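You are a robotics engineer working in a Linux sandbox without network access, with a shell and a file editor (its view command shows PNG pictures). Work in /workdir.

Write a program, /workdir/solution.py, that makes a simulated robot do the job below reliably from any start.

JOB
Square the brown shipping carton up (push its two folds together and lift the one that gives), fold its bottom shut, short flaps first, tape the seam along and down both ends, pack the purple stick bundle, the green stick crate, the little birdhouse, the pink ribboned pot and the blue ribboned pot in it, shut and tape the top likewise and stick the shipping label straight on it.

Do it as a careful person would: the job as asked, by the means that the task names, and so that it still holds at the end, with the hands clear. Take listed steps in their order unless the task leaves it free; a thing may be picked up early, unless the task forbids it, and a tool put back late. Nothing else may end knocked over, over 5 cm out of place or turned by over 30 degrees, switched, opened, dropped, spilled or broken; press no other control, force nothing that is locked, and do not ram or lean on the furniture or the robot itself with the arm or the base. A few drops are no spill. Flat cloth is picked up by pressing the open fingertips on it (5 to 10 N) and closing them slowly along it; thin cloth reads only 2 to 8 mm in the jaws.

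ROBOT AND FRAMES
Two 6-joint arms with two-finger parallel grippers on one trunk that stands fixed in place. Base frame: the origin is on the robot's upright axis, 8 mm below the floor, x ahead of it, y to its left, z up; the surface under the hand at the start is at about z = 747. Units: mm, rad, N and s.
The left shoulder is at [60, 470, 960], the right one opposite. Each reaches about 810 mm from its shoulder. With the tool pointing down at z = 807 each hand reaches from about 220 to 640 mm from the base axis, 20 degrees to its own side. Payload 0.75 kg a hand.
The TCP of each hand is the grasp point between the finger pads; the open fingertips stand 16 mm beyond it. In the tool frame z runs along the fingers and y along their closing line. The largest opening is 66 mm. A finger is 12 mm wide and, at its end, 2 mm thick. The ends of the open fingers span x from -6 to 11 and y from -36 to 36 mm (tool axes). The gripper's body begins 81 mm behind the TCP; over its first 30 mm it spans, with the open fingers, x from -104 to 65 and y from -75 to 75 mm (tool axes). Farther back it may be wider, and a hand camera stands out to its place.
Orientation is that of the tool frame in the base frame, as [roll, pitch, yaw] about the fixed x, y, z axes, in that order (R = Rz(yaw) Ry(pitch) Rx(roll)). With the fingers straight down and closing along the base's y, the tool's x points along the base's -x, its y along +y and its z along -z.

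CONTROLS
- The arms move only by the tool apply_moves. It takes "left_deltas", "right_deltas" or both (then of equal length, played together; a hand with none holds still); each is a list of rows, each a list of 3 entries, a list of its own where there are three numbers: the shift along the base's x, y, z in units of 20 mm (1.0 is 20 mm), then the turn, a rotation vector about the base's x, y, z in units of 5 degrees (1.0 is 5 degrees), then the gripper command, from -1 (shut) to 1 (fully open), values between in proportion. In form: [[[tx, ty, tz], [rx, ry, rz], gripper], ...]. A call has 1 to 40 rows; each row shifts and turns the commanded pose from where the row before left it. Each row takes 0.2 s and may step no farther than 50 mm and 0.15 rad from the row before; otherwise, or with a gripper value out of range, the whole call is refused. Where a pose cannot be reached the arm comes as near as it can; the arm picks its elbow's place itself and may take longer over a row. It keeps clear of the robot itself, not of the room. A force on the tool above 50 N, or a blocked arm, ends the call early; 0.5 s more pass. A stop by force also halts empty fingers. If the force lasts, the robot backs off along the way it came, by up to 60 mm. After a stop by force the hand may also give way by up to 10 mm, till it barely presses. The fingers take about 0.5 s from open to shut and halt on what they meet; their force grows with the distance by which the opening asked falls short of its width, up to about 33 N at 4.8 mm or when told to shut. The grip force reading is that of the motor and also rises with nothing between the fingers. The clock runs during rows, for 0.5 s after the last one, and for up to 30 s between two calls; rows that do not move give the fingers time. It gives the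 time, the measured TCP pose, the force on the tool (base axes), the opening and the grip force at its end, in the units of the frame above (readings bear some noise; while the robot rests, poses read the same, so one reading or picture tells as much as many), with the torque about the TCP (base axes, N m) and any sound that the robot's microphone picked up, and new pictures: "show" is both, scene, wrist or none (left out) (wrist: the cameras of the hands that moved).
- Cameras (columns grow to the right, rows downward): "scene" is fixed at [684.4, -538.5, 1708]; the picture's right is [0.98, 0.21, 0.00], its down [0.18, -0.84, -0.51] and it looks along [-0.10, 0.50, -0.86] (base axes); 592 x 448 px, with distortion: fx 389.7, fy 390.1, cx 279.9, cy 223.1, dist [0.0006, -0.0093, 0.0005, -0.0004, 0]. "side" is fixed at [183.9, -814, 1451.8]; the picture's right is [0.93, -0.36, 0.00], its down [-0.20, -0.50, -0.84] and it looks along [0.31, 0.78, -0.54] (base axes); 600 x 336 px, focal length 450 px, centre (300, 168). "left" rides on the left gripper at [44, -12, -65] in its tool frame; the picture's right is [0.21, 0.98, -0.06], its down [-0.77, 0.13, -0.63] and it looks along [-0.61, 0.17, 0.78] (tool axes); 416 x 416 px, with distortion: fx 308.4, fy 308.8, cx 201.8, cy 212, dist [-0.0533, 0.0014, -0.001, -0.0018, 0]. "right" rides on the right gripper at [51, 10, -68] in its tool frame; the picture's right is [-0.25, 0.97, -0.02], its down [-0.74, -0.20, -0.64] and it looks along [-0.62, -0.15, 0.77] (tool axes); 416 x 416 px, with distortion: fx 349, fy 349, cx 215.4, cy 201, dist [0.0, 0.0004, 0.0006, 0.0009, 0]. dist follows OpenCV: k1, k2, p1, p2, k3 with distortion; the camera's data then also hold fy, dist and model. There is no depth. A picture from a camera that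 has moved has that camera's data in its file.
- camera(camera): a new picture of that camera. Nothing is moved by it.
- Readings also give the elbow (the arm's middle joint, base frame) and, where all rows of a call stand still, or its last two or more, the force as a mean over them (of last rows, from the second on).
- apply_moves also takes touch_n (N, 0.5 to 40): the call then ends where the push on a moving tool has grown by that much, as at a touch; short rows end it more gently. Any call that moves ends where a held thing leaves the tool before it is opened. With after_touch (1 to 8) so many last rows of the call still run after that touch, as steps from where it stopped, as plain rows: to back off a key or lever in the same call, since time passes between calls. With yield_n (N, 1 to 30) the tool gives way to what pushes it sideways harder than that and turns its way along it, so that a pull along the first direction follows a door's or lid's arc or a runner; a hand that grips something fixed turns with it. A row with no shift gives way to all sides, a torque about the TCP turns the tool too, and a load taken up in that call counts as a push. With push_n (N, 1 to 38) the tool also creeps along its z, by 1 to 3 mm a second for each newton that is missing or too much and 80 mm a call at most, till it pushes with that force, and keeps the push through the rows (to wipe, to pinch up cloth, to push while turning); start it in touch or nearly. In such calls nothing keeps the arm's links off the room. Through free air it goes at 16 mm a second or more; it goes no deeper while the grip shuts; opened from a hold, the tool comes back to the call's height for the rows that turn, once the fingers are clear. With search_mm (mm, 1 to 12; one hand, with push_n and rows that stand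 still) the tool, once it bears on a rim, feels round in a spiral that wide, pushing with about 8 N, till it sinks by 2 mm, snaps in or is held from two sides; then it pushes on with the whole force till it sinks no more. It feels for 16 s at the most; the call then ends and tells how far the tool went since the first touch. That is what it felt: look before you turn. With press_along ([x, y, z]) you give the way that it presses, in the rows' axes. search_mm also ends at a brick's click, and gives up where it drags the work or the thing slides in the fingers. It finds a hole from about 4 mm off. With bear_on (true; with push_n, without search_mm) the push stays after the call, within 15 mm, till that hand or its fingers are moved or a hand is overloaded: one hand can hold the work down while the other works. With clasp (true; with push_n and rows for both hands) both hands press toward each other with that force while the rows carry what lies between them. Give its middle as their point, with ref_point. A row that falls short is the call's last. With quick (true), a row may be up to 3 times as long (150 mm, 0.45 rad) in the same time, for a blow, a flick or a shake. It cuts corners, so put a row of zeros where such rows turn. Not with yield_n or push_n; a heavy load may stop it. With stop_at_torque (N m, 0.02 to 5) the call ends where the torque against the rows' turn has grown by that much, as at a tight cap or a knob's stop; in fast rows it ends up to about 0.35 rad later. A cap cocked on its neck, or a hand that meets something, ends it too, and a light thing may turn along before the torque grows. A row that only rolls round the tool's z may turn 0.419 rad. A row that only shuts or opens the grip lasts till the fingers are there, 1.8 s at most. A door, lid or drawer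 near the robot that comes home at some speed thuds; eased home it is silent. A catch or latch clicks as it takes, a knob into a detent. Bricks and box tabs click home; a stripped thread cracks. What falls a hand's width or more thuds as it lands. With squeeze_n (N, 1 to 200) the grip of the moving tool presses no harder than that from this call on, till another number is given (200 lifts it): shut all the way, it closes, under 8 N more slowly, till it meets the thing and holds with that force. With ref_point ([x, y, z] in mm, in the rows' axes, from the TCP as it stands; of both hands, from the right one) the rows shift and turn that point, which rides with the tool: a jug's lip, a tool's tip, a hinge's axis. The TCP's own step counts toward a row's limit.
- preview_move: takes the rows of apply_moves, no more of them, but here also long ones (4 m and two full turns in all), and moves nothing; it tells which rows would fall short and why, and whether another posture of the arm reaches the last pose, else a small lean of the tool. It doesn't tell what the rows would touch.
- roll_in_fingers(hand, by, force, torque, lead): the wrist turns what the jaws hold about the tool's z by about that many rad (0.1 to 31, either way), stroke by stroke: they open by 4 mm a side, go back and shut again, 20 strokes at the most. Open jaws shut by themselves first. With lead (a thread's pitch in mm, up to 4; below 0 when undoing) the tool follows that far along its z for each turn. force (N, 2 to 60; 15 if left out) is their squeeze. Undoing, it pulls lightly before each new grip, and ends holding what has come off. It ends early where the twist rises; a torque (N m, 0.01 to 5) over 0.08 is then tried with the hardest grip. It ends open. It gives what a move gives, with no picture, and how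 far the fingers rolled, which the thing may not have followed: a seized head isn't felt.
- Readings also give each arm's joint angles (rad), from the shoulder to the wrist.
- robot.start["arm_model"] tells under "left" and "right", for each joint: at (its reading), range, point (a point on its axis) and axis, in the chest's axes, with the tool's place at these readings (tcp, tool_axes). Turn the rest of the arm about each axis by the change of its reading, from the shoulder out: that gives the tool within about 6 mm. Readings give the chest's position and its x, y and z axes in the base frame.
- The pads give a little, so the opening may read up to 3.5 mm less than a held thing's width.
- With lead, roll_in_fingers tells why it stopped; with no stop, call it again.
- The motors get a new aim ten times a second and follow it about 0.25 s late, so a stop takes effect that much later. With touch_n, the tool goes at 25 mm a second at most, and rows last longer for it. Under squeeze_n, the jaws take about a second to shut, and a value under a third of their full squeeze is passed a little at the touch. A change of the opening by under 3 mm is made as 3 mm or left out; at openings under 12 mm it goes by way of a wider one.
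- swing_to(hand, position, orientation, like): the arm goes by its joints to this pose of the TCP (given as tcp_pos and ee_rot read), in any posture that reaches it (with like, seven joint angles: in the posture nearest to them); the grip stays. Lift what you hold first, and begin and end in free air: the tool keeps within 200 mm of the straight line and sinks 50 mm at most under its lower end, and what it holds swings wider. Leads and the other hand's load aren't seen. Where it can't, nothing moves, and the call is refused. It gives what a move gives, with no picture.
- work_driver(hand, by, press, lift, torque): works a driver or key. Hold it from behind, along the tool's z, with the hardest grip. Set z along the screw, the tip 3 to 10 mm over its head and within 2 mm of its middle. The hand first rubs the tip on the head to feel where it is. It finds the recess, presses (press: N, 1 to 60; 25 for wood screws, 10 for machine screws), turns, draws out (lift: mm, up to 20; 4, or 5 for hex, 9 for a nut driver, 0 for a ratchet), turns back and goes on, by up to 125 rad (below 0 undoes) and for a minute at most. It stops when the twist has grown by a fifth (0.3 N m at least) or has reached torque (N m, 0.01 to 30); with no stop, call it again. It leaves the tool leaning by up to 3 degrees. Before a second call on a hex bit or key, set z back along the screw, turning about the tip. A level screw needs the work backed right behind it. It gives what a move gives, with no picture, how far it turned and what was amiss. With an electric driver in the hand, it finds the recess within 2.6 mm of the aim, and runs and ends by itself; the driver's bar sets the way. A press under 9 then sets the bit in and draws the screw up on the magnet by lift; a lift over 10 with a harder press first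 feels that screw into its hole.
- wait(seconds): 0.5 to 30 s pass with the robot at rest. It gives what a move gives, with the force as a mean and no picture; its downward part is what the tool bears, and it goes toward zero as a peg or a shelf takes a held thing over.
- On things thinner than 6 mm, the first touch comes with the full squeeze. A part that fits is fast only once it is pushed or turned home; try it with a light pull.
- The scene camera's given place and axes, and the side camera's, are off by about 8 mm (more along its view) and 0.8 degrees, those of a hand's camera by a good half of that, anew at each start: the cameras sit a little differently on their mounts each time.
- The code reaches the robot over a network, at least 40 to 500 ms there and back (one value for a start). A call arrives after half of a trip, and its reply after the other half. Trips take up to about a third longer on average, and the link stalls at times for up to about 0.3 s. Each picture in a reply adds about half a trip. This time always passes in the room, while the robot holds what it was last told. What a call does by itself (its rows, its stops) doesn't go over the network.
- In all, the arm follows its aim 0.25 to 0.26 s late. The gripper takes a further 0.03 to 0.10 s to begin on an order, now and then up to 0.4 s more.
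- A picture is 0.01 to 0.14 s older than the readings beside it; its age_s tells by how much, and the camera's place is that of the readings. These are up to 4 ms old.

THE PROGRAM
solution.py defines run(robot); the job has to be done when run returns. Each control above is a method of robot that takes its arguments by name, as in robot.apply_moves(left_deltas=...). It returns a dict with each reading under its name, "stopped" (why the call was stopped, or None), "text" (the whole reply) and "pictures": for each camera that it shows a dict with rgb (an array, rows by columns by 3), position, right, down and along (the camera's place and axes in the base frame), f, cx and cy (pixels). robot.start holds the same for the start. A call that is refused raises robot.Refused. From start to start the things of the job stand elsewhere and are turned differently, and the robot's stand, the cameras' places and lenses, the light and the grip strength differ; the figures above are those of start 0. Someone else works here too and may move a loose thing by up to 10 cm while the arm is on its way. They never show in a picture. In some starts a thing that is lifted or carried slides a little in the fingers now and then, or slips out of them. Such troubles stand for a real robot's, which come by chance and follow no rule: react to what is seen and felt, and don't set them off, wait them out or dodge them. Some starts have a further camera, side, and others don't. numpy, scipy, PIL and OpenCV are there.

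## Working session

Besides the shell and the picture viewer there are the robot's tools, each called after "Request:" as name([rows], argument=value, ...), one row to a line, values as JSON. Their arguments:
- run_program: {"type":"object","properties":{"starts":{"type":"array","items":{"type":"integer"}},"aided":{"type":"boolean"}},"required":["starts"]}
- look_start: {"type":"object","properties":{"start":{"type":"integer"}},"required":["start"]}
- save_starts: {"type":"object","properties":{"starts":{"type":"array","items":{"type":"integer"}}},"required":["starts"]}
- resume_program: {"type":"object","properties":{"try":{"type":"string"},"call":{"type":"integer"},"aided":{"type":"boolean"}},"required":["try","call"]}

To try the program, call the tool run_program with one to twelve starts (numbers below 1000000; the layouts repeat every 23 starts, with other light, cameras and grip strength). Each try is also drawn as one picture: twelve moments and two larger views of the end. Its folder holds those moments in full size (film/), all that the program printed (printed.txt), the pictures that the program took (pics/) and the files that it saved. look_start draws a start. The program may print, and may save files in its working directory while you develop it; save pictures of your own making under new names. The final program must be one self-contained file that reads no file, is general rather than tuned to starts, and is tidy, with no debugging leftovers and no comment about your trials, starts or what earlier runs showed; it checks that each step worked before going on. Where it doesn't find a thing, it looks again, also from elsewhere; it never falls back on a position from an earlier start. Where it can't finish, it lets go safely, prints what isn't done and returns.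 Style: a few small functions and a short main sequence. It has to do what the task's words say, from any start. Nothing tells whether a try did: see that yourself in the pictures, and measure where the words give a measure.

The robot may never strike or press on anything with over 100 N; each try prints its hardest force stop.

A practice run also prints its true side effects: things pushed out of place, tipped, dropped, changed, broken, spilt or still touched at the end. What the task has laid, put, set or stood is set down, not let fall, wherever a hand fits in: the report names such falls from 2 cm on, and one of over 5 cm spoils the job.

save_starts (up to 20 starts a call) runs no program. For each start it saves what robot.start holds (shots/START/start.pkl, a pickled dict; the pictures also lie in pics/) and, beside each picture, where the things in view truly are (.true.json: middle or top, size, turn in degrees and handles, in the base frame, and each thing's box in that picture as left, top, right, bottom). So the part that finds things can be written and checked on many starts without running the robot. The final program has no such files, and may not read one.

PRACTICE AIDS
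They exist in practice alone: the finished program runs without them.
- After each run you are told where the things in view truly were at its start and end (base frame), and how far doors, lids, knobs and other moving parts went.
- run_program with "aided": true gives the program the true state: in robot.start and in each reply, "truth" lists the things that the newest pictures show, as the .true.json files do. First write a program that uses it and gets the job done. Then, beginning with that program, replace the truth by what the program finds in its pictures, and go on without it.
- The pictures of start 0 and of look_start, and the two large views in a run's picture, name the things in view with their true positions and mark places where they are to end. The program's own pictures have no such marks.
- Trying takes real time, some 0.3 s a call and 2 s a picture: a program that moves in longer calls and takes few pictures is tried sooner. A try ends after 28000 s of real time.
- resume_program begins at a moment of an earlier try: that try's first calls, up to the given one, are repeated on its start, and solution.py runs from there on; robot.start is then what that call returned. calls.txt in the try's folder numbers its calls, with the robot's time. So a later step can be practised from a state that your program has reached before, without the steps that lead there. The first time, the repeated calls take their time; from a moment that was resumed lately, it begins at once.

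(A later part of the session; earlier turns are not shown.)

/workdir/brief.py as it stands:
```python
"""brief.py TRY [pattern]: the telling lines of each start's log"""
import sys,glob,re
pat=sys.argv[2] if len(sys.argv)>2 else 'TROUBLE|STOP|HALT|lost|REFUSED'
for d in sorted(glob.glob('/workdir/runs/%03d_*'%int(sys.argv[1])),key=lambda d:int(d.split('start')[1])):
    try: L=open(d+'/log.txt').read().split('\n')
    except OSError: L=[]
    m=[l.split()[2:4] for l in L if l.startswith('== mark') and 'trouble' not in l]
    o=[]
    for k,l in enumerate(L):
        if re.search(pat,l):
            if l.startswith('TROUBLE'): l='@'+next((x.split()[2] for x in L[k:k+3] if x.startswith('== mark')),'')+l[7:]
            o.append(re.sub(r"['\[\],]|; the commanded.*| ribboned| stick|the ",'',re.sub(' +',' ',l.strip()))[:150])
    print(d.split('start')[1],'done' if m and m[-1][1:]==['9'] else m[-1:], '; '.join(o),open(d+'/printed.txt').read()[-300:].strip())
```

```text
truly, parts that move: brown shipping carton back bottom flap turns from 90 (shut) to 0 (open) degrees: 0 at the start, -2.8 to 90.3 on the way, 90 at the end; brown shipping carton right bottom flap turns from 90 (shut) to 0 (open) degrees: -0 at the start, -0 to 99 on the way, 89.7 at the end; brown shipping carton back wall turns from 90 (shut) to 0 (open) degrees: 178 at the start, 90.6 to 178 on the way, 90.7 at the end; brown shipping carton right wall turns from 90 (shut) to 0 (open) degrees: 2 at the start, 2 to 89.3 on the way, 89.3 at the end; brown shipping carton front bottom flap turns from 90 (shut) to 0 (open) degrees: 0 at the start, 0 to 90.3 on the way, 90 at the end; brown shipping carton left bottom flap turns from 90 (shut) to 0 (open) degrees: 0 at the start, -1 to 95 on the way, 89.7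 at the end; brown shipping carton left wall turns from 90 (shut) to 0 (open) degrees: 2 at the start, 2 to 89.4 on the way, 89.3 at the end; brown shipping carton left top flap turns from 90 (shut) to 0 (open) degrees: 0 at the start, -80.9 to 103.6 on the way, 89.9 at the end

start 52: the program ran to its end; ended at 1725 s after 870 calls; force stops 0; side effects: pc carton back bottom is still touched; pc gun is still touched; picture: runs/106_start52/film.png
truly, at the start (base frame, mm): brown shipping carton middle [394.0, -118.0, 735.0], turned -81.0 degrees; purple stick bundle middle [375.0, 45.0, 746.0], turned -174.0 degrees; brown shipping carton inside top [350.0, -125.0, 822.0], turned -81.0 degrees; green stick crate middle [484.0, 112.0, 750.0], turned 178.0 degrees; little birdhouse middle [602.0, 25.0, 765.0], turned -90.0 degrees; pink ribboned pot middle [617.0, 179.0, 764.0], turned 133.0 degrees; blue ribboned pot middle [606.0, -208.0, 764.0], turned -114.0 degrees; shipping label middle [651.0, -456.0, 809.0], turned -107.0 degrees; brown shipping carton back wall middle [419.0, -286.0, 745.0], turned to 178.0 degrees (shut 90.0, open 0.0); brown shipping carton back bottom flap middle [326.0, -300.0, 745.0], turned to 0.0 degrees (shut 90.0, open 0.0); brown shipping carton right wall middle [424.0, -321.0, 738.0], turned to 2.0 degrees (shut 90.0, open 0.0); brown shipping carton right bottom flap middle [335.0, -334.0, 738.0], turned to -0.0 degrees (shut 90.0, open 0.0); brown shipping carton back top flap middle [512.0, -272.0, 745.0], turned to 0.0 degrees (shut 90.0, open 0.0); brown shipping carton right top flap middle [513.0, -307.0, 738.0], turned to -0.0 degrees (shut 90.0, open 0.0); brown shipping carton front bottom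 flap middle [301.0, -132.0, 735.0], turned to 0.0 degrees (shut 90.0, open 0.0); red tape gun middle [382.0, -518.0, 763.0], turned -17.0 degrees
truly, at the end (base frame, mm): brown shipping carton middle [303.0, -44.0, 870.0], turned -43.0 degrees; purple stick bundle middle [437.0, 193.0, 746.0], turned 166.0 degrees; brown shipping carton inside top [363.0, 20.0, 915.0], turned -43.0 degrees; green stick crate middle [540.0, 202.0, 750.0], turned 90.0 degrees; little birdhouse middle [607.0, 104.0, 765.0], turned -106.0 degrees; pink ribboned pot middle [628.0, 210.0, 764.0], turned 121.0 degrees; blue ribboned pot middle [623.0, -194.0, 764.0], turned -117.0 degrees; shipping label middle [651.0, -456.0, 809.0], turned -107.0 degrees; brown shipping carton back bottom flap middle [397.0, 47.0, 921.0], turned to 90.3 degrees (shut 90.0, open 0.0); red tape gun middle [564.0, -142.0, 1013.0], turned 132.0 degrees; brown shipping carton back wall middle [427.0, 79.0, 870.0], turned to 92.0 degrees (shut 90.0, open 0.0); brown shipping carton left bottom flap middle [307.0, 71.0, 917.0], turned to 90.0 degrees (shut 90.0, open 0.0); brown shipping carton front bottom flap middle [333.0, -12.0, 921.0], turned to 89.7 degrees (shut 90.0, open 0.0); brown shipping carton left wall middle [276.0, 101.0, 870.0], turned to 88.0 degrees (shut 90.0, open 0.0); brown shipping carton right wall middle [453.0, -66.0, 870.0], turned to 88.0 degrees (shut 90.0, open 0.0); brown shipping carton back top flap middle [426.0, 79.0, 776.0], turned to 0.3 degrees (shut 90.0, open 0.0)
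truly, parts that move: brown shipping carton back wall turns from 90 (shut) to 0 (open) degrees: 178 at the start, 90.5 to 178 on the way, 92 at the end; brown shipping carton back bottom flap turns from 90 (shut) to 0 (open) degrees: 0 at the start, -4 to 90.3 on the way, 90.3 at the end; brown shipping carton right wall turns from 90 (shut) to 0 (open) degrees: 2 at the start, 2 to 89.5 on the way, 88 at the end; brown shipping carton right bottom flap turns from 90 (shut) to 0 (open) degrees: -0 at the start, -0 to 103.8 on the way, 90 at the end; brown shipping carton back top flap turns from 90 (shut) to 0 (open) degrees: 0 at the start, 0 to 2.6 on the way, 0.3 at the end; brown shipping carton right top flap turns from 90 (shut) to 0 (open) degrees: -0 at the start, -0 to -0 on the way, 0 at the end; brown shipping carton front bottom flap turns from 90 (shut) to 0 (open) degrees: 0 at the start, 0 to 90.3 on the way, 89.7 at the end; brown shipping carton left wall turns from 90 (shut) to 0 (open) degrees: 2 at the start, 2 to 89.5 on the way, 88 at the end

start 53: the program ran to its end; ended at 2118 s after 1004 calls; force stops 0; side effects: none; picture: runs/106_start53/film.png
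truly, at the start (base frame, mm): brown shipping carton middle [428.0, 74.0, 735.0], turned -85.0 degrees; purple stick bundle middle [338.0, 268.0, 745.0], turned -67.0 degrees; brown shipping carton inside top [383.0, 71.0, 821.0], turned -85.0 degrees; green stick crate middle [441.0, 288.0, 749.0], turned 172.0 degrees; little birdhouse middle [619.0, 355.0, 764.0], turned -35.0 degrees; pink ribboned pot middle [545.0, 377.0, 763.0], turned -1.0 degrees; blue ribboned pot middle [417.0, 375.0, 763.0], turned -140.0 degrees; shipping label middle [727.0, -280.0, 808.0], turned -89.0 degrees; brown shipping carton back bottom flap middle [349.0, -103.0, 744.0], turned to 0.0 degrees (shut 90.0, open 0.0); brown shipping carton front bottom flap middle [334.0, 66.0, 735.0], turned to 0.0 degrees (shut 90.0, open 0.0); brown shipping carton left bottom flap middle [335.0, 102.0, 741.0], turned to 0.0 degrees (shut 90.0, open 0.0); brown shipping carton back wall middle [442.0, -95.0, 744.0], turned to 178.0 degrees (shut 90.0, open 0.0); brown shipping carton left wall middle [425.0, 109.0, 741.0], turned to 2.0 degrees (shut 90.0, open 0.0); brown shipping carton back top flap middle [536.0, -87.0, 744.0], turned to 0.0 degrees (shut 90.0, open 0.0); brown shipping carton front top flap middle [521.0, 82.0, 735.0], turned to 0.0 degrees (shut 90.0, open 0.0); brown shipping carton left top flap middle [515.0, 117.0, 741.0], turned to 0.0 degrees (shut 90.0, open 0.0)
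truly, at the end (base frame, mm): brown shipping carton middle [447.0, 26.0, 785.0], turned -38.0 degrees; purple stick bundle middle [384.0, -52.0, 750.0], turned 80.0 degrees; brown shipping carton inside top [394.0, -42.0, 741.0], turned -38.0 degrees; little birdhouse middle [344.0, 8.0, 771.0], turned 142.0 degrees; pink ribboned pot middle [323.0, -52.0, 770.0], turned -130.0 degrees; blue ribboned pot middle [428.0, -108.0, 770.0], turned 135.0 degrees; shipping label middle [367.0, -74.0, 838.0], turned 52.0 degrees; teal satin reel middle [460.0, -522.0, 741.0], turned -88.0 degrees; red tape gun middle [489.0, -293.0, 762.0], turned -7.0 degrees; orange satin reel middle [467.0, -600.0, 741.0], turned -88.0 degrees; brown shipping carton back top flap middle [368.0, -77.0, 836.0], turned to 90.2 degrees (shut 90.0, open 0.0); brown shipping carton back wall middle [341.0, -111.0, 785.0], turned to 90.7 degrees (shut 90.0, open 0.0)
truly, parts that move: brown shipping carton back bottom flap turns from 90 (shut) to 0 (open) degrees: 0 at the start, -3.8 to 90.3 on the way, 90 at the end; brown shipping carton front bottom flap turns from 90 (shut) to 0 (open) degrees: 0 at the start, 0 to 90.3 on the way, 90 at the end; brown shipping carton left bottom flap turns from 90 (shut) to 0 (open) degrees: 0 at the start, 0 to 95.7 on the way, 89.7 at the end; brown shipping carton back wall turns from 90 (shut) to 0 (open) degrees: 178 at the start, 90.1 to 178 on the way, 90.7 at the end; brown shipping carton left wall turns from 90 (shut) to 0 (open) degrees: 2 at the start, 2 to 89.9 on the way, 89.3 at the end; brown shipping carton back top flap turns from 90 (shut) to 0 (open) degrees: 0 at the start, -82.6 to 90.3 on the way, 90.2 at the end; brown shipping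 carton front top flap turns from 90 (shut) to 0 (open) degrees: 0 at the start, -82.2 to 90.3 on the way, 90.1 at the end; brown shipping carton left top flap turns from 90 (shut) to 0 (open) degrees: 0 at the start, -76.5 to 96.7 on the way, 89.9 at the end

start 54: the program ran to its end; ended at 3218 s after 1549 calls; force stops 0; side effects: none; picture: runs/106_start54/film.png
truly, at the start (base frame, mm): brown shipping carton middle [468.0, 18.0, 741.0], turned -109.0 degrees; purple stick bundle middle [356.0, 221.0, 751.0], turned -153.0 degrees; brown shipping carton inside top [426.0, 33.0, 827.0], turned -109.0 degrees; green stick crate middle [577.0, 159.0, 755.0], turned 60.0 degrees; little birdhouse middle [522.0, 293.0, 770.0], turned -19.0 degrees; pink ribboned pot middle [514.0, 184.0, 769.0], turned -129.0 degrees; blue ribboned pot middle [291.0, 123.0, 769.0], turned -174.0 degrees; shipping label middle [684.0, -391.0, 814.0], turned -89.0 degrees; brown shipping carton back bottom flap middle [323.0, -111.0, 751.0], turned to 0.0 degrees (shut 90.0, open 0.0); brown shipping carton back wall middle [411.0, -142.0, 751.0], turned to 178.0 degrees (shut 90.0, open 0.0); brown shipping carton left bottom flap middle [395.0, 81.0, 748.0], turned to 0.0 degrees (shut 90.0, open 0.0); brown shipping carton back top flap middle [500.0, -174.0, 751.0], turned to 0.0 degrees (shut 90.0, open 0.0); brown shipping carton front bottom flap middle [379.0, 49.0, 741.0], turned to 0.0 degrees (shut 90.0, open 0.0); brown shipping carton left wall middle [480.0, 51.0, 748.0], turned to 2.0 degrees (shut 90.0, open 0.0); brown shipping carton front top flap middle [556.0, -13.0, 741.0], turned to 0.0 degrees (shut 90.0, open 0.0); brown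 shipping carton left top flap middle [564.0, 21.0, 748.0], turned to 0.0 degrees (shut 90.0, open 0.0)
truly, at the end (base frame, mm): brown shipping carton middle [457.0, 21.0, 791.0], turned -33.0 degrees; purple stick bundle middle [454.0, -72.0, 758.0], turned -35.0 degrees; brown shipping carton inside top [410.0, -52.0, 747.0], turned -33.0 degrees; green stick crate middle [383.0, -1.0, 762.0], turned 69.0 degrees; little birdhouse middle [340.0, -66.0, 777.0], turned -124.0 degrees; blue ribboned pot middle [446.0, -16.0, 773.0], turned -32.0 degrees; shipping label middle [684.0, -391.0, 814.0], turned -89.0 degrees; red tape gun middle [477.0, -362.0, 768.0], turned -8.0 degrees; teal satin reel middle [356.0, -606.0, 747.0], turned -74.0 degrees; brown shipping carton back wall middle [364.0, -126.0, 791.0], turned to 91.0 degrees (shut 90.0, open 0.0); brown shipping carton back top flap middle [388.0, -90.0, 842.0], turned to 89.7 degrees (shut 90.0, open 0.0); orange satin reel middle [402.0, -703.0, 747.0], turned -90.0 degrees; brown shipping carton right top flap middle [476.0, -96.0, 838.0], turned to 90.0 degrees (shut 90.0, open 0.0)
truly, parts that move: brown shipping carton back bottom flap turns from 90 (shut) to 0 (open) degrees: 0 at the start, -4.1 to 90.3 on the way, 90 at the end; brown shipping carton back wall turns from 90 (shut) to 0 (open) degrees: 178 at the start, 90.4 to 178 on the way, 91 at the end; brown shipping carton left bottom flap turns from 90 (shut) to 0 (open) degrees: 0 at the start, 0 to 97.6 on the way, 89.7 at the end; brown shipping carton back top flap turns from 90 (shut) to 0 (open) degrees: 0 at the start, -81.8 to 90.3 on the way, 89.7 at the end; brown shipping carton front bottom flap turns from 90 (shut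) to 0 (open) degrees: 0 at the start, 0 to 90.3 on the way, 90 at the end; brown shipping carton left wall turns from 90 (shut) to 0 (open) degrees: 2 at the start, 2 to 89.6 on the way, 89 at the end; brown shipping carton front top flap turns from 90 (shut) to 0 (open) degrees: 0 at the start, -82.2 to 90.3 on the way, 90.3 at the end; brown shipping carton left top flap turns from 90 (shut) to 0 (open) degrees: 0 at the start, -78.1 to 94.2 on the way, 90 at the end

start 55: the program ran to its end; ended at 721 s after 247 calls; force stops 0; side effects: none; picture: runs/106_start55/film.png
truly, at the start (base frame, mm): brown shipping carton middle [428.0, -76.0, 740.0], turned -80.0 degrees; purple stick bundle middle [654.0, -129.0, 750.0], turned 3.0 degrees; brown shipping carton inside top [384.0, -83.0, 827.0], turned -80.0 degrees; green stick crate middle [449.0, 122.0, 754.0], turned -139.0 degrees; little birdhouse middle [482.0, 278.0, 769.0], turned -1.0 degrees; pink ribboned pot middle [349.0, 119.0, 769.0], turned 18.0 degrees; blue ribboned pot middle [621.0, 177.0, 769.0], turned -132.0 degrees; shipping label middle [717.0, -431.0, 814.0], turned -98.0 degrees; brown shipping carton back bottom flap middle [366.0, -259.0, 750.0], turned to 0.0 degrees (shut 90.0, open 0.0); brown shipping carton back wall middle [458.0, -243.0, 750.0], turned to 178.0 degrees (shut 90.0, open 0.0); brown shipping carton right bottom flap middle [375.0, -293.0, 743.0], turned to -0.0 degrees (shut 90.0, open 0.0); brown shipping carton right wall middle [464.0, -278.0, 743.0], turned to 2.0 degrees (shut 90.0, open 0.0); brown shipping carton front bottom flap middle [336.0, -92.0, 740.0], turned to 0.0 degrees (shut 90.0, open 0.0); brown shipping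 carton left bottom flap middle [334.0, -57.0, 747.0], turned to 0.0 degrees (shut 90.0, open 0.0); brown shipping carton back top flap middle [550.0, -226.0, 750.0], turned to 0.0 degrees (shut 90.0, open 0.0); brown shipping carton left wall middle [422.0, -41.0, 747.0], turned to 2.0 degrees (shut 90.0, open 0.0)
truly, at the end (base frame, mm): brown shipping carton middle [428.0, -76.0, 740.0], turned -80.0 degrees; purple stick bundle middle [654.0, -129.0, 750.0], turned 3.0 degrees; brown shipping carton inside top [384.0, -83.0, 827.0], turned -80.0 degrees; green stick crate middle [448.0, 188.0, 754.0], turned -139.0 degrees; little birdhouse middle [482.0, 278.0, 769.0], turned -1.0 degrees; pink ribboned pot middle [321.0, 176.0, 769.0], turned 18.0 degrees; blue ribboned pot middle [621.0, 177.0, 769.0], turned -132.0 degrees; shipping label middle [717.0, -431.0, 814.0], turned -98.0 degrees; red tape gun middle [467.0, -438.0, 767.0], turned -18.0 degrees; brown shipping carton right bottom flap middle [375.0, -293.0, 743.0], turned to -0.0 degrees (shut 90.0, open 0.0); brown shipping carton back bottom flap middle [366.0, -259.0, 750.0], turned to 0.0 degrees (shut 90.0, open 0.0); brown shipping carton right wall middle [464.0, -278.0, 743.0], turned to 2.0 degrees (shut 90.0, open 0.0); brown shipping carton back wall middle [458.0, -243.0, 750.0], turned to 178.0 degrees (shut 90.0, open 0.0)
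truly, parts that move: brown shipping carton back bottom flap turns from 90 (shut) to 0 (open) degrees: 0 at the start, 0 to 0 on the way, 0 at the end; brown shipping carton back wall turns from 90 (shut) to 0 (open) degrees: 178 at the start, 178 to 178 on the way, 178 at the end; brown shipping carton right bottom flap turns from 90 (shut) to 0 (open) degrees: -0 at the start, -0 to -0 on the way, -0 at the end; brown shipping carton right wall turns from 90 (shut) to 0 (open) degrees: 2 at the start, 2 to 2 on the way, 2 at the end; brown shipping carton front bottom flap turns from 90 (shut) to 0 (open) degrees: 0 at the start, 0 to 0 on the way, 0 at the end; brown shipping carton left bottom flap turns from 90 (shut) to 0 (open) degrees: 0 at the start, 0 to 0 on the way, 0 at the end; brown shipping carton back top flap turns from 90 (shut) to 0 (open) degrees: 0 at the start, 0 to 0 on the way, 0 at the end; brown shipping carton left wall turns from 90 (shut) to 0 (open) degrees: 2 at the start, 2 to 2 on the way, 2 at the end

start 56: the program ran to its end; ended at 2929 s after 1231 calls; force stops 0; side effects: none; picture: runs/106_start56/film.png
truly, at the start (base frame, mm): brown shipping carton middle [439.0, 58.0, 747.0], turned -91.0 degrees; purple stick bundle middle [347.0, 356.0, 757.0], turned 67.0 degrees; brown shipping carton inside top [395.0, 59.0, 833.0], turned -91.0 degrees; green stick crate middle [499.0, 278.0, 761.0], turned -31.0 degrees; little birdhouse middle [406.0, 254.0, 776.0], turned 35.0 degrees; pink ribboned pot middle [663.0, 344.0, 775.0], turned 87.0 degrees; blue ribboned pot middle [325.0, 216.0, 775.0], turned -178.0 degrees; shipping label middle [692.0, -323.0, 820.0], turned -94.0 degrees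; brown shipping carton back bottom flap middle [342.0, -110.0, 756.0], turned to 0.0 degrees (shut 90.0, open 0.0); brown shipping carton front bottom flap middle [345.0, 60.0, 747.0], turned to 0.0 degrees (shut 90.0, open 0.0); brown shipping carton left bottom flap middle [350.0, 95.0, 753.0], turned to 0.0 degrees (shut 90.0, open 0.0); brown shipping carton back wall middle [436.0, -111.0, 756.0], turned to 178.0 degrees (shut 90.0, open 0.0); brown shipping carton right bottom flap middle [345.0, -145.0, 750.0], turned to -0.0 degrees (shut 90.0, open 0.0); brown shipping carton left wall middle [440.0, 94.0, 753.0], turned to 2.0 degrees (shut 90.0, open 0.0); brown shipping carton right wall middle [435.0, -147.0, 750.0], turned to 2.0 degrees (shut 90.0, open 0.0); brown shipping carton back top flap middle [530.0, -113.0, 756.0], turned to 0.0 degrees (shut 90.0, open 0.0)
truly, at the end (base frame, mm): brown shipping carton middle [443.0, 31.0, 797.0], turned -39.0 degrees; purple stick bundle middle [421.0, -59.0, 764.0], turned -39.0 degrees; brown shipping carton inside top [388.0, -37.0, 753.0], turned -39.0 degrees; green stick crate middle [324.0, 1.0, 768.0], turned 155.0 degrees; little birdhouse middle [406.0, 18.0, 781.0], turned -127.0 degrees; pink ribboned pot middle [407.0, -112.0, 782.0], turned -11.0 degrees; blue ribboned pot middle [351.0, -72.0, 779.0], turned 81.0 degrees; shipping label middle [360.0, -62.0, 850.0], turned 51.0 degrees; red tape gun middle [466.0, -325.0, 774.0], turned -22.0 degrees; teal satin reel middle [442.0, -565.0, 753.0], turned -66.0 degrees; brown shipping carton back top flap middle [364.0, -73.0, 848.0], turned to 90.1 degrees (shut 90.0, open 0.0); brown shipping carton back wall middle [336.0, -107.0,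 797.0], turned to 91.3 degrees (shut 90.0, open 0.0); orange satin reel middle [504.0, -621.0, 753.0], turned -86.0 degrees; brown shipping carton right top flap middle [450.0, -88.0, 844.0], turned to 89.9 degrees (shut 90.0, open 0.0)
truly, parts that move: brown shipping carton back bottom flap turns from 90 (shut) to 0 (open) degrees: 0 at the start, -4.3 to 90.3 on the way, 90 at the end; brown shipping carton front bottom flap turns from 90 (shut) to 0 (open) degrees: 0 at the start, 0 to 90.3 on the way, 90 at the end; brown shipping carton left bottom flap turns from 90 (shut) to 0 (open) degrees: 0 at the start, 0 to 94.8 on the way, 89.7 at the end; brown shipping carton back wall turns from 90 (shut) to 0 (open) degrees: 178 at the start, 90.9 to 178 on the way, 91.3 at the end; brown shipping carton right bottom flap turns from 90 (shut) to 0 (open) degrees: -0 at the start, -0 to 102 on the way, 89.7 at the end; brown shipping carton left wall turns from 90 (shut) to 0 (open) degrees: 2 at the start, 2 to 89.1 on the way, 88.7 at the end; brown shipping carton right wall turns from 90 (shut) to 0 (open) degrees: 2 at the start, 2 to 89.1 on the way, 88.7 at the end; brown shipping carton back top flap turns from 90 (shut) to 0 (open) degrees: 0 at the start, -79.6 to 90.3 on the way, 90.1 at the end

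start 57: the program ran to its end; ended at 2210 s after 1045 calls; force stops 0; side effects: none; picture: runs/106_start57/film.png
truly, at the start (base frame, mm): brown shipping carton middle [464.0, 150.0, 738.0], turned -89.0 degrees; purple stick bundle middle [642.0, 385.0, 748.0], turned 125.0 degrees; brown shipping carton inside top [420.0, 150.0, 825.0], turned -89.0 degrees; green stick crate middle [304.0, 442.0, 752.0], turned -94.0 degrees; little birdhouse middle [466.0, 471.0, 767.0], turned -131.0 degrees; pink ribboned pot middle [507.0, 379.0, 767.0], turned -117.0 degrees; blue ribboned pot middle [675.0, 169.0, 767.0], turned -46.0 degrees; shipping label middle [673.0, -260.0, 811.0], turned -89.0 degrees; brown shipping carton back bottom flap middle [374.0, -21.0, 748.0], turned to 0.0 degrees (shut 90.0, open 0.0); brown shipping carton back wall middle [468.0, -19.0, 748.0], turned to 178.0 degrees (shut 90.0, open 0.0); brown shipping carton front bottom flap middle [370.0, 148.0, 738.0], turned to 0.0 degrees (shut 90.0, open 0.0); brown shipping carton left bottom flap middle [374.0, 184.0, 745.0], turned to 0.0 degrees (shut 90.0, open 0.0); brown shipping carton back top flap middle [562.0, -17.0, 748.0], turned to 0.0 degrees (shut 90.0, open 0.0); red tape gun middle [432.0, -259.0, 765.0], turned 48.0 degrees; brown shipping carton left wall middle [463.0, 186.0, 745.0], turned to 2.0 degrees (shut 90.0, open 0.0); brown shipping carton front top flap middle [558.0, 152.0, 738.0], turned to 0.0 degrees (shut 90.0, open 0.0)
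truly, at the end (base frame, mm): brown shipping carton middle [455.0, 119.0, 789.0], turned -43.0 degrees; purple stick bundle middle [364.0, 79.0, 755.0], turned 136.0 degrees; brown shipping carton inside top [395.0, 56.0, 744.0], turned -43.0 degrees; green stick crate middle [454.0, 36.0, 759.0], turned 165.0 degrees; little birdhouse middle [324.0, 54.0, 774.0], turned 46.0 degrees; pink ribboned pot middle [406.0, 112.0, 773.0], turned -86.0 degrees; blue ribboned pot middle [424.0, -14.0, 774.0], turned -94.0 degrees; shipping label middle [363.0, 30.0, 841.0], turned 47.0 degrees; teal satin reel middle [465.0, -467.0, 744.0], turned -89.0 degrees; orange satin reel middle [472.0, -545.0, 744.0], turned -89.0 degrees; red tape gun middle [430.0, -263.0, 765.0], turned 47.0 degrees; brown shipping carton left top flap middle [339.0, 110.0, 835.0], turned to 89.9 degrees (shut 90.0, open 0.0); brown shipping carton left wall middle [307.0, 139.0, 789.0], turned to 89.5 degrees (shut 90.0, open 0.0); brown shipping carton front top flap middle [425.0, 88.0, 839.0], turned to 90.1 degrees (shut 90.0, open 0.0); ribbon post middle [469.0, -650.0, 790.0], turned -89.0 degrees
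truly, parts that move: brown shipping carton back bottom flap turns from 90 (shut) to 0 (open) degrees: 0 at the start, -4 to 90.3 on the way, 90 at the end; brown shipping carton back wall turns from 90 (shut) to 0 (open) degrees: 178 at the start, 89.3 to 178 on the way, 90.5 at the end; brown shipping carton front bottom flap turns from 90 (shut) to 0 (open) degrees: 0 at the start, 0 to 90.3 on the way, 90 at the end; brown shipping carton left bottom flap turns from 90 (shut) to 0 (open) degrees: 0 at the start, -0.1 to 97.1 on the way, 89.7 at the end; brown shipping carton back top flap turns from 90 (shut) to 0 (open) degrees: 0 at the start, -83.3 to 90.3 on the way, 90.1 at the end; brown shipping carton left wall turns from 90 (shut) to 0 (open) degrees: 2 at the start, 2 to 90.7 on the way, 89.5 at the end; brown shipping carton front top flap turns from 90 (shut) to 0 (open) degrees: 0 at the start, -81.6 to 90.3 on the way, 90.1 at the end; brown shipping carton left top flap turns from 90 (shut) to 0 (open) degrees: 0 at the start, -78.2 to 96.2 on the way, 89.9 at the end
```

```bash
cd /workdir && python3 brief.py 106 'TROUBLE|HALT|lost' | sed -E 's/ expect23//g; s/ \(readings are from after stop\)//g' | cut -c1-900
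```

```text
46 [['897', '6']] lost at 1 3 63; @582 purple bundle slipped from fingers pack88 stow63 hoist128 go69 move56 play37 lose46; @1069 tape does not cover seam and both ends seal11 tape_seam107 expect_tape47; @1185 tape does not cover seam and both ends seal11 tape_seam107 expect_tape47; @1246 no tape comes off roll run_tape87 lay_tape58 expect_tape47; @1304 no tape comes off roll run_tape87 lay_tape58 expect_tape47; @1410 tape does not cover seam and both ends seal11 tape_seam107 expect_tape47; HALT Halt() 16 6 121 60 137 
47 [['1048', '7']] @451 fingers missed cartons flap turn_over174 lay_down169 carry_carton112; @1073 stopped in row 2 (right hand): force on tool passed its limit at 50 N; @1131 right arm cannot reach  491. -173. 916. stick_label52 lay_label41 go69 move55 leg270; @1184 label is not to be seen stick_label51 peel_label25 pick_up101 approach41 <genexpr>41 see189; @1231 label is not to be seen stick_label51 peel_label25 pick_up101 approach41 <genexpr>41 see189; HALT Trouble(label is not to be seen) 16 6 121 58 51 25 101 41 41 189 
48 [['1005', '6']] @464 fingers missed cartons flap turn_over174 lay_down169 carry_carton112; @634 a finger has met purple bundle pack88 stow62 pick_up103 close_in92; @697 a finger has met purple bundle pack88 stow62 pick_up103 close_in92; @1048 fingers missed a short flap seal10 fold_shut125 tuck_in114; @1085 fingers missed a short flap seal10 fold_shut125 tuck_in114; @1132 stopped in row 21 (left hand): arm was blocked; HALT Halt() 16 6 121 60 137 
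49 [['904', '6']] @1074 tape does not cover seam and both ends seal11 tape_seam107 expect_tape47; @1178 tape does not cover seam and both ends seal11 tape_seam107 expect_tape47; @1283 tape does not cover seam and both ends seal11 tape_seam107 expect_tape47; @1345 no tape comes off roll run_tape87 lay_tape58 expect_tape47; @1443 tape does not cover seam and both ends seal11 tape_seam107 expect_tape47; HALT Trouble(tape does not cover seam and both ends) 16 6 121 58 11 107 47 23 
50 [['348', '3']] @176 purple bundle is not where it was make_room98 <genexpr>98 put_aside75 pick_up103 close_in88; @452 no tape comes off roll run_tape90 lay_tape58 expect_tape47; @550 tape does not cover seam and both ends seal11 tape_seam107 expect_tape47; @617 no tape comes off roll run_tape87 lay_tape58 expect_tape47; @624 a hand could not put its load down; @670 right arm has no room for its work run_tape81 take_gun29 pick_up101 approach38 plan99 choose125; HALT Halt() 16 6 121 58 11 102 60 137 
51 [['1116', '7']] lost at 1 1 72; @636 purple bundle slipped from fingers pack88 stow63 hoist128 go69 move56 play37 lose46; @1145 right arm cannot reach  488. -169. 896. stick_label52 lay_label41 go69 move55 leg270; @1195 label is not to be seen stick_label51 peel_label25 pick_up101 approach41 <genexpr>41 see189; @1302 right arm cannot reach  488. -169. 896. stick_label52 lay_label41 go69 move55 leg270; @1369 right arm cannot reach  488. -170. 896. stick_label52 lay_label41 go69 move55 leg270; HALT Trouble(right arm cannot reach  488. -170. 896.) 16 6 121 58 52 41 69 55 270 
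52 [['480', '3']] lost at -6 9 119; @172 tape gun slipped from fingers make_room93 put_aside76 hoist128 go69 move56 play37 lose46; @572 no tape comes off roll run_tape83 lay_tape58 expect_tape47; @686 tape does not cover seam and both ends seal11 tape_seam107 expect_tape47; @763 no tape comes off roll run_tape90 lay_tape58 expect_tape47; @817 no tape comes off roll run_tape87 lay_tape58 expect_tape47; @870 no tape comes off roll run_tape83 lay_tape58 expect_tape47; HALT Halt() 16 6 121 58 11 102 60 137 
53 done  
54 [['932', '6']] @1123 tape does not cover seam and both ends seal11 tape_seam107 expect_tape47; @1244 tape does not cover seam and both ends seal11 tape_seam107 expect_tape47; @1365 tape does not cover seam and both ends seal11 tape_seam107 expect_tape47; @1427 no tape comes off roll run_tape87 lay_tape58 expect_tape47; @1541 tape does not cover seam and both ends seal11 tape_seam107 expect_tape47; HALT Trouble(tape does not cover seam and both ends) 16 6 121 58 11 107 47 23 
55 [['148', '0']] @213 table is too crowded make_room100; @222 table is too crowded make_room100; @233 table is too crowded make_room100; @240 table is too crowded make_room100; HALT Trouble(table is too crowded) 16 6 121 58 100 
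56 done @441 tape does not cover seam and both ends seal11 tape_seam107 expect_tape47; @1080 no tape comes off roll run_tape87 lay_tape58 expect_tape47 
57 done  
```

```bash
cd /workdir && cat src/i_tape.py
```

```text
# ---------------------------------------------------------------- taping

ROLLER = vec(140, -50, 0)
# The roller's place along the seam and above the lid, the gun's tilt, and its push along the seam and upward.
UP_FIRST_END = [(-185, 30, -30), (-175, -36, -30), (-150, -36, -30), (-136, -36, -30, 6), (-136, -5, -30, 6, 2)]
ONTO_LID = [(-136, 28, -30, 0, 2), (-113, 28, -30, 1, 1), (-111, 15, -28, 1, -6)]
TO_MIDDLE = [(-50, 15, 0, 2, -7), (15, 15, 0, 2, -7)]
TO_LAST_END = [(70, 15, 15, 2, -7), (116, 15, 40, 2, -6), (130, 15, 48, 2), (147, 12, 52, 2)]
ONTO_LAST_END = [(147, -6, 55, 0, -1), (136, -8, 55, -6, -1)]
DOWN_LAST_END = [(136, height, 55, -6, -1) for height in range(-16, -46, -4)]
TEARING_OFF = [(150, -26, 50), (155, 30, 30), (160, 85, 20)]
RETURNING = [(60, 90, 10), (-100, 90, -15)]
# Allowances for the gun's head sagging sideways in the fingers; the next one is used once tape has missed the seam.
SAGS = (4, 11, -3, 18)


def rolling(box, rows):
    """Steps that lead the gun's roller in the plane of the seam; it tapes toward the left wall."""
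    def step(along, height, tilt, forward=0, upward=0):
        gun = box.pose @ placed(ROLLER, vec(0, along, LID + height), turn(X, -tilt) @ axes(-X, x=-Z))
        return Step(gun @ GUN_GRIP, None, box.pose.R @ vec(0, forward, upward))

    return [step(*row) for row in rows]


def take_gun(rig):
    pick_up(rig, rig.right, "tape gun", [GUN_GRIP])
    expect(rig.right.width < 22.7, "the tape gun sits askew in the fingers")
    rig.right.contact = GUN_GRIP.inv(ROLLER)
    hoist(rig, rig.right)


def step_aside(rig):
    """Moves the hand on the seam to a place beside it, out of the gun's path."""
    left, box = rig.left, rig.carton
    way = rig.choose(left, (pressing(box.pose((57, 45, LID)), OPEN, 20, box.pose.yaw + 30, slant, -1) for slant in (50, 58, 42)),
                     ("carton", "other arm"))
    rig.go(left, left.goal, left.goal + Z * 35, speed=60)
    rig.travel({left: way})
    rig.go(left, way[0], speed=60)


def expect_tape(rig, laid, complaint):
    rig.sags.rotate(0 if laid else -1)
    expect(laid, complaint)


def lay_tape(rig, way, pushes=(1,)):
    """Rolls the gun along a way, with each of these shares of its push until tape is heard coming off the roll."""
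    for push in pushes:
        rig.heard.clear()
        braced(rig, rig.right, way, 35, push)
        log('   roller',ints(rig.carton.pose.inv(rig.right.pose(rig.right.contact))-Z*LID))
        if any("rip" in sounds for sounds in rig.heard):
            return
    expect_tape(rig, False, "no tape comes off the roll")


def tape_tints(views, box):
    """At spots along the seam and down both ends: how much more orange the seam looks than the card beside it."""
    spots = [Pose((0, along, LID)) for along in range(-108, 109, 12)]
    spots += [Pose((0, end * (HALF_LENGTH + 2), LID - down), turn(X, -90 * end)) for end in (-1, 1) for down in (18, 30)]
    patches = np.array([grid(x + np.arange(-8, 9, 2), range(-5, 6), (0,)) for x in (-12, 12, -40, 40)])
    tints = np.zeros(len(spots))
    for (k, spot), view in product(enumerate(box.pose @ spot for spot in spots), views):
        if unit(view.pose.p - spot.p) @ spot.R[:, 2] > 0.25:
            clear = view.sample(evidence(view, "brown pale red"), spot(patches)).min(1) > 0.5
            tint = np.log(view.sample(view.rgb, spot(patches)).mean(1) + 1) @ (1, 0, -1)
            tints[k] = max(tints[k], *(tint[:2] - tint[2:]) * clear[:2] * clear[2:])
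    return tints


def run_tape(rig):
    """Tapes up one end, along the seam that the left hand holds shut, and down the other end."""
    def roller():
        return box.pose.inv(right.pose(right.contact)) - Z * LID

    box, right = rig.carton.but(pose=rig.carton.pose @ Pose(-X * rig.sags[0])), rig.right
    take_gun(rig)
    rig.travel({right: rolling(box, UP_FIRST_END + TO_MIDDLE + TO_LAST_END + DOWN_LAST_END)});gun_in_hand(rig)
    lay_tape(rig, rolling(box, UP_FIRST_END), (1, 1.5, 2))
    pushed = box.but(pose=box.pose @ Pose(Y * max(roller()[1] - UP_FIRST_END[-1][0], 0)))
    braced(rig, right, rolling(pushed, ONTO_LID), speed=35)
    for step in rolling(box, TO_MIDDLE):
        lay_tape(rig, step)
    step_aside(rig)
    lay_tape(rig, rolling(box, TO_LAST_END))
    lay_tape(rig, rolling(box, ONTO_LAST_END), (1, 1.5, 2))
    for step in rolling(box, DOWN_LAST_END):
        if roller()[2] > -32:
            braced(rig, right, Step(step.to, None, right.force), speed=35)
    log('   end',ints(roller()))
    braced(rig, right, rolling(box, TEARING_OFF), speed=35);gun_in_hand(rig)
    rig.go(right, rolling(box, RETURNING))


def tape_seam(rig, space):
    """Tapes the seam, puts the gun back clear of a space and makes sure that the tape is all there."""
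    left, right = rig.arms
    persist(rig, run_tape, [right])
    rig.go(left, left.goal, left.goal + Z * 60)
    park(rig, left)
    put_back(rig, right, rig.gun_home, space)
    views = see_shut(rig, rig.arms);log('tints',ints(tape_tints(views, rig.carton)[[0,9,18,19,20,21,22]]*100) if views[0] else '')
    expect_tape(rig, tape_tints(views, rig.carton).min() > 0.06, "the tape does not cover the seam and both ends")
```

```bash
cd /workdir && ls runs/106_start46 | head -50; wc -l runs/106_start46/log.txt; grep -n -E 'tints|TROUBLE|MARK|mark' runs/106_start46/log.txt | cut -c1-260
```

```text
box0244.jpg
box0244.pkl
box0255.jpg
box0255.pkl
box0272.jpg
box0272.pkl
box0278.jpg
box0278.pkl
box0289.jpg
box0289.pkl
box0332.jpg
box0332.pkl
box0415.jpg
box0415.pkl
box0426.jpg
box0426.pkl
box0448.jpg
box0448.pkl
box0469.jpg
box0469.pkl
box0477.jpg
box0477.pkl
box0501.jpg
box0501.pkl
box0510.jpg
box0510.pkl
box0534.jpg
box0534.pkl
box0613.jpg
box0613.pkl
box0681.jpg
box0681.pkl
box0737.jpg
box0737.pkl
box0789.jpg
box0789.pkl
box0846.jpg
box0846.pkl
box0897.jpg
box0897.pkl
box0906.jpg
box0906.pkl
box0930.jpg
box0930.pkl
box0940.jpg
box0940.pkl
box0951.jpg
box0951.pkl
box0990.jpg
box0990.pkl
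277 runs/106_start46/log.txt
12:== mark 161 0 finding the things 282s clock 364
14:== mark 161 1 making room 2s clock 364
31:== mark 249 2 squaring the carton 115s clock 546
36:== mark 272 3 standing it up 40s clock 607
73:tints [58 58 55 45 47 39 30]
74:== mark 415 4 shutting and taping its bottom 316s clock 925
81:== mark 469 5 turning it over 105s clock 1055
100:TROUBLE the purple stick bundle slipped from the fingers ['pack88', 'stow63', 'hoist128', 'go69', 'move56', 'play37', 'lose46']
101:== mark 582 trouble
147:== mark 897 6 packing it 545s clock 1905
184:tints [56 59 59 14 13 0 0]
185:TROUBLE the tape does not cover the seam and both ends ['seal11', 'tape_seam107', 'expect_tape47', 'expect23']
186:== mark 1069 trouble
214:tints [57 59 59 14 13 2 0]
215:TROUBLE the tape does not cover the seam and both ends ['seal11', 'tape_seam107', 'expect_tape47', 'expect23']
216:== mark 1185 trouble
228:TROUBLE no tape comes off the roll ['run_tape87', 'lay_tape58', 'expect_tape47', 'expect23']
229:== mark 1246 trouble
243:TROUBLE no tape comes off the roll ['run_tape87', 'lay_tape58', 'expect_tape47', 'expect23']
244:== mark 1304 trouble
274:tints [57 60 59 14 12 0 0]
275:TROUBLE the tape does not cover the seam and both ends ['seal11', 'tape_seam107', 'expect_tape47', 'expect23']
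276:== mark 1410 trouble
```

```bash
cd /workdir && sed -n 147,186p runs/106_start46/log.txt | cut -c1-250; for s in 47 48 49 50 51 52 53 54 55 56 57; do echo $s; grep -E 'tints|no tape' runs/106_start$s/log.txt | cut -c1-120; done; ls runs/106_start46/box10*
```

```text
== mark 897 6 packing it 545s clock 1905
906 near 0.89
930 box [364 -44 802] moved [0 0] -0 shear 0 [-10 -37 -8 -40] 0.96 4
     true bbf=90 lbf=90 fbf=90 rbf=90 lsr=7 btf=-6 ltf=-37 ftf=-8 rtf=-39 bw=92 walls off [-1 2 -1] [2 1 -1] [-1 -1 -1] [1 -1 -1]
940 near 0.96
   pinch 2.3 2.5
951 box [385 -50 802] moved [7 -2] 0 shear 0 [-10 55 -8 95] 0.96 2
     true bbf=90 lbf=90 fbf=90 rbf=90 lsr=7 btf=-6 ltf=51 ftf=-9 rtf=95 bw=92 walls off [1 2 -1] [3 1 -1] [1 -1 -1] [3 -1 -1]
990 box [401 -49 802] moved [16 2] 9 shear 0 [90 90 90 90] 0.99 2
     true bbf=90 lbf=90 fbf=90 rbf=90 lsr=7 btf=90 ltf=90 ftf=90 rtf=90 bw=91 walls off [1 -1 -1] [0 -2 -1] [2 -1 -1]
994 saw tape gun [431 -433 779] 54 0.68 err [6 1]
   lag [-1.4 -1.   1.8]
1001 grip tape gun right 21.8
      gun True centre [1 -2 1] dip -2 swing -0
  ~ 1011 heard: rip
  ~ 1012 heard: rip
   roller [-5 -132 -8]
  ~ 1015 heard: rip
  ~ 1016 heard: rip, rip, rip
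   roller [-9 -46 15]
  ~ 1017 heard: rip, rip
   roller [-7 20 15]
  ~ 1019 heard: rip
  ~ 1025 heard: rip, rip
  ~ 1026 heard: rip, rip
   roller [-6 154 6]
  ~ 1030 heard: rip
   roller [-8 136 -12]
  ~ 1031 heard: rip
  ~ 1034 heard: rip
   end [-4 135 -35]
  ~ 1037 heard: snap
      gun True centre [2 -1 -2] dip -0 swing -3
back [0 0] 0
1051 saw tape gun [433 -351 779] 55 0.75 err [5 2]
1068 box [401 -49 802] moved [0 0] -0 shear 0 [88 90 87 90] 0.96 4
     true bbf=90 lbf=90 fbf=90 rbf=90 lsr=7 btf=90 ltf=90 ftf=90 rtf=90 bw=91 walls off [1 -1 -1] [2 -1 -1] [1 -2 -1] [2 -2 -1]
tints [56 59 59 14 13 0 0]
TROUBLE the tape does not cover the seam and both ends ['seal11', 'tape_seam107', 'expect_tape47', 'expect23']
== mark 1069 trouble
47
tints [77 81 79 74 72 43 40]
tints [82 89 78 28 27 17 14]
48
tints [55 59 58 68 68 57 45]
49
tints [64 65 64 48 47 44 32]
tints [68 72 62 17 14 0 0]
tints [68 72 67 19 17 0 0]
tints [68 72 63 20 17 0 0]
TROUBLE no tape comes off the roll ['run_tape87', 'lay_tape58', 'expect_tape47', 'expect23']
tints [66 69 67 30 26 13 4]
50
TROUBLE no tape comes off the roll ['run_tape90', 'lay_tape58', 'expect_tape47', 'expect23']
tints [66 67 69 31 30 33 1]
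TROUBLE no tape comes off the roll ['run_tape87', 'lay_tape58', 'expect_tape47', 'expect23']
51
tints [66 69 68 54 52 25 24]
tints [66 72 69 19 16 17 15]
52
TROUBLE no tape comes off the roll ['run_tape83', 'lay_tape58', 'expect_tape47', 'expect23']
tints [83 84 74 1 0 0 0]
TROUBLE no tape comes off the roll ['run_tape90', 'lay_tape58', 'expect_tape47', 'expect23']
TROUBLE no tape comes off the roll ['run_tape87', 'lay_tape58', 'expect_tape47', 'expect23']
TROUBLE no tape comes off the roll ['run_tape83', 'lay_tape58', 'expect_tape47', 'expect23']
53
tints [74 73 69 55 55 65 55]
tints [71 75 73 29 27 12 11]
54
tints [61 66 61 40 40 41 34]
tints [62 66 67 9 8 8 0]
tints [66 68 65 16 14 0 0]
tints [62 67 67 7 7 6 0]
TROUBLE no tape comes off the roll ['run_tape87', 'lay_tape58', 'expect_tape47', 'expect23']
tints [61 66 67 9 7 6 0]
55
56
tints [87 86 90 54 52 49 3]
tints [81 89 78 53 53 52 43]
TROUBLE no tape comes off the roll ['run_tape87', 'lay_tape58', 'expect_tape47', 'expect23']
tints [89 91 86 19 15 34 38]
57
tints [54 57 55 71 70 35 30]
tints [57 59 60 22 19 29 22]
runs/106_start46/box1068.jpg
runs/106_start46/box1068.pkl
```

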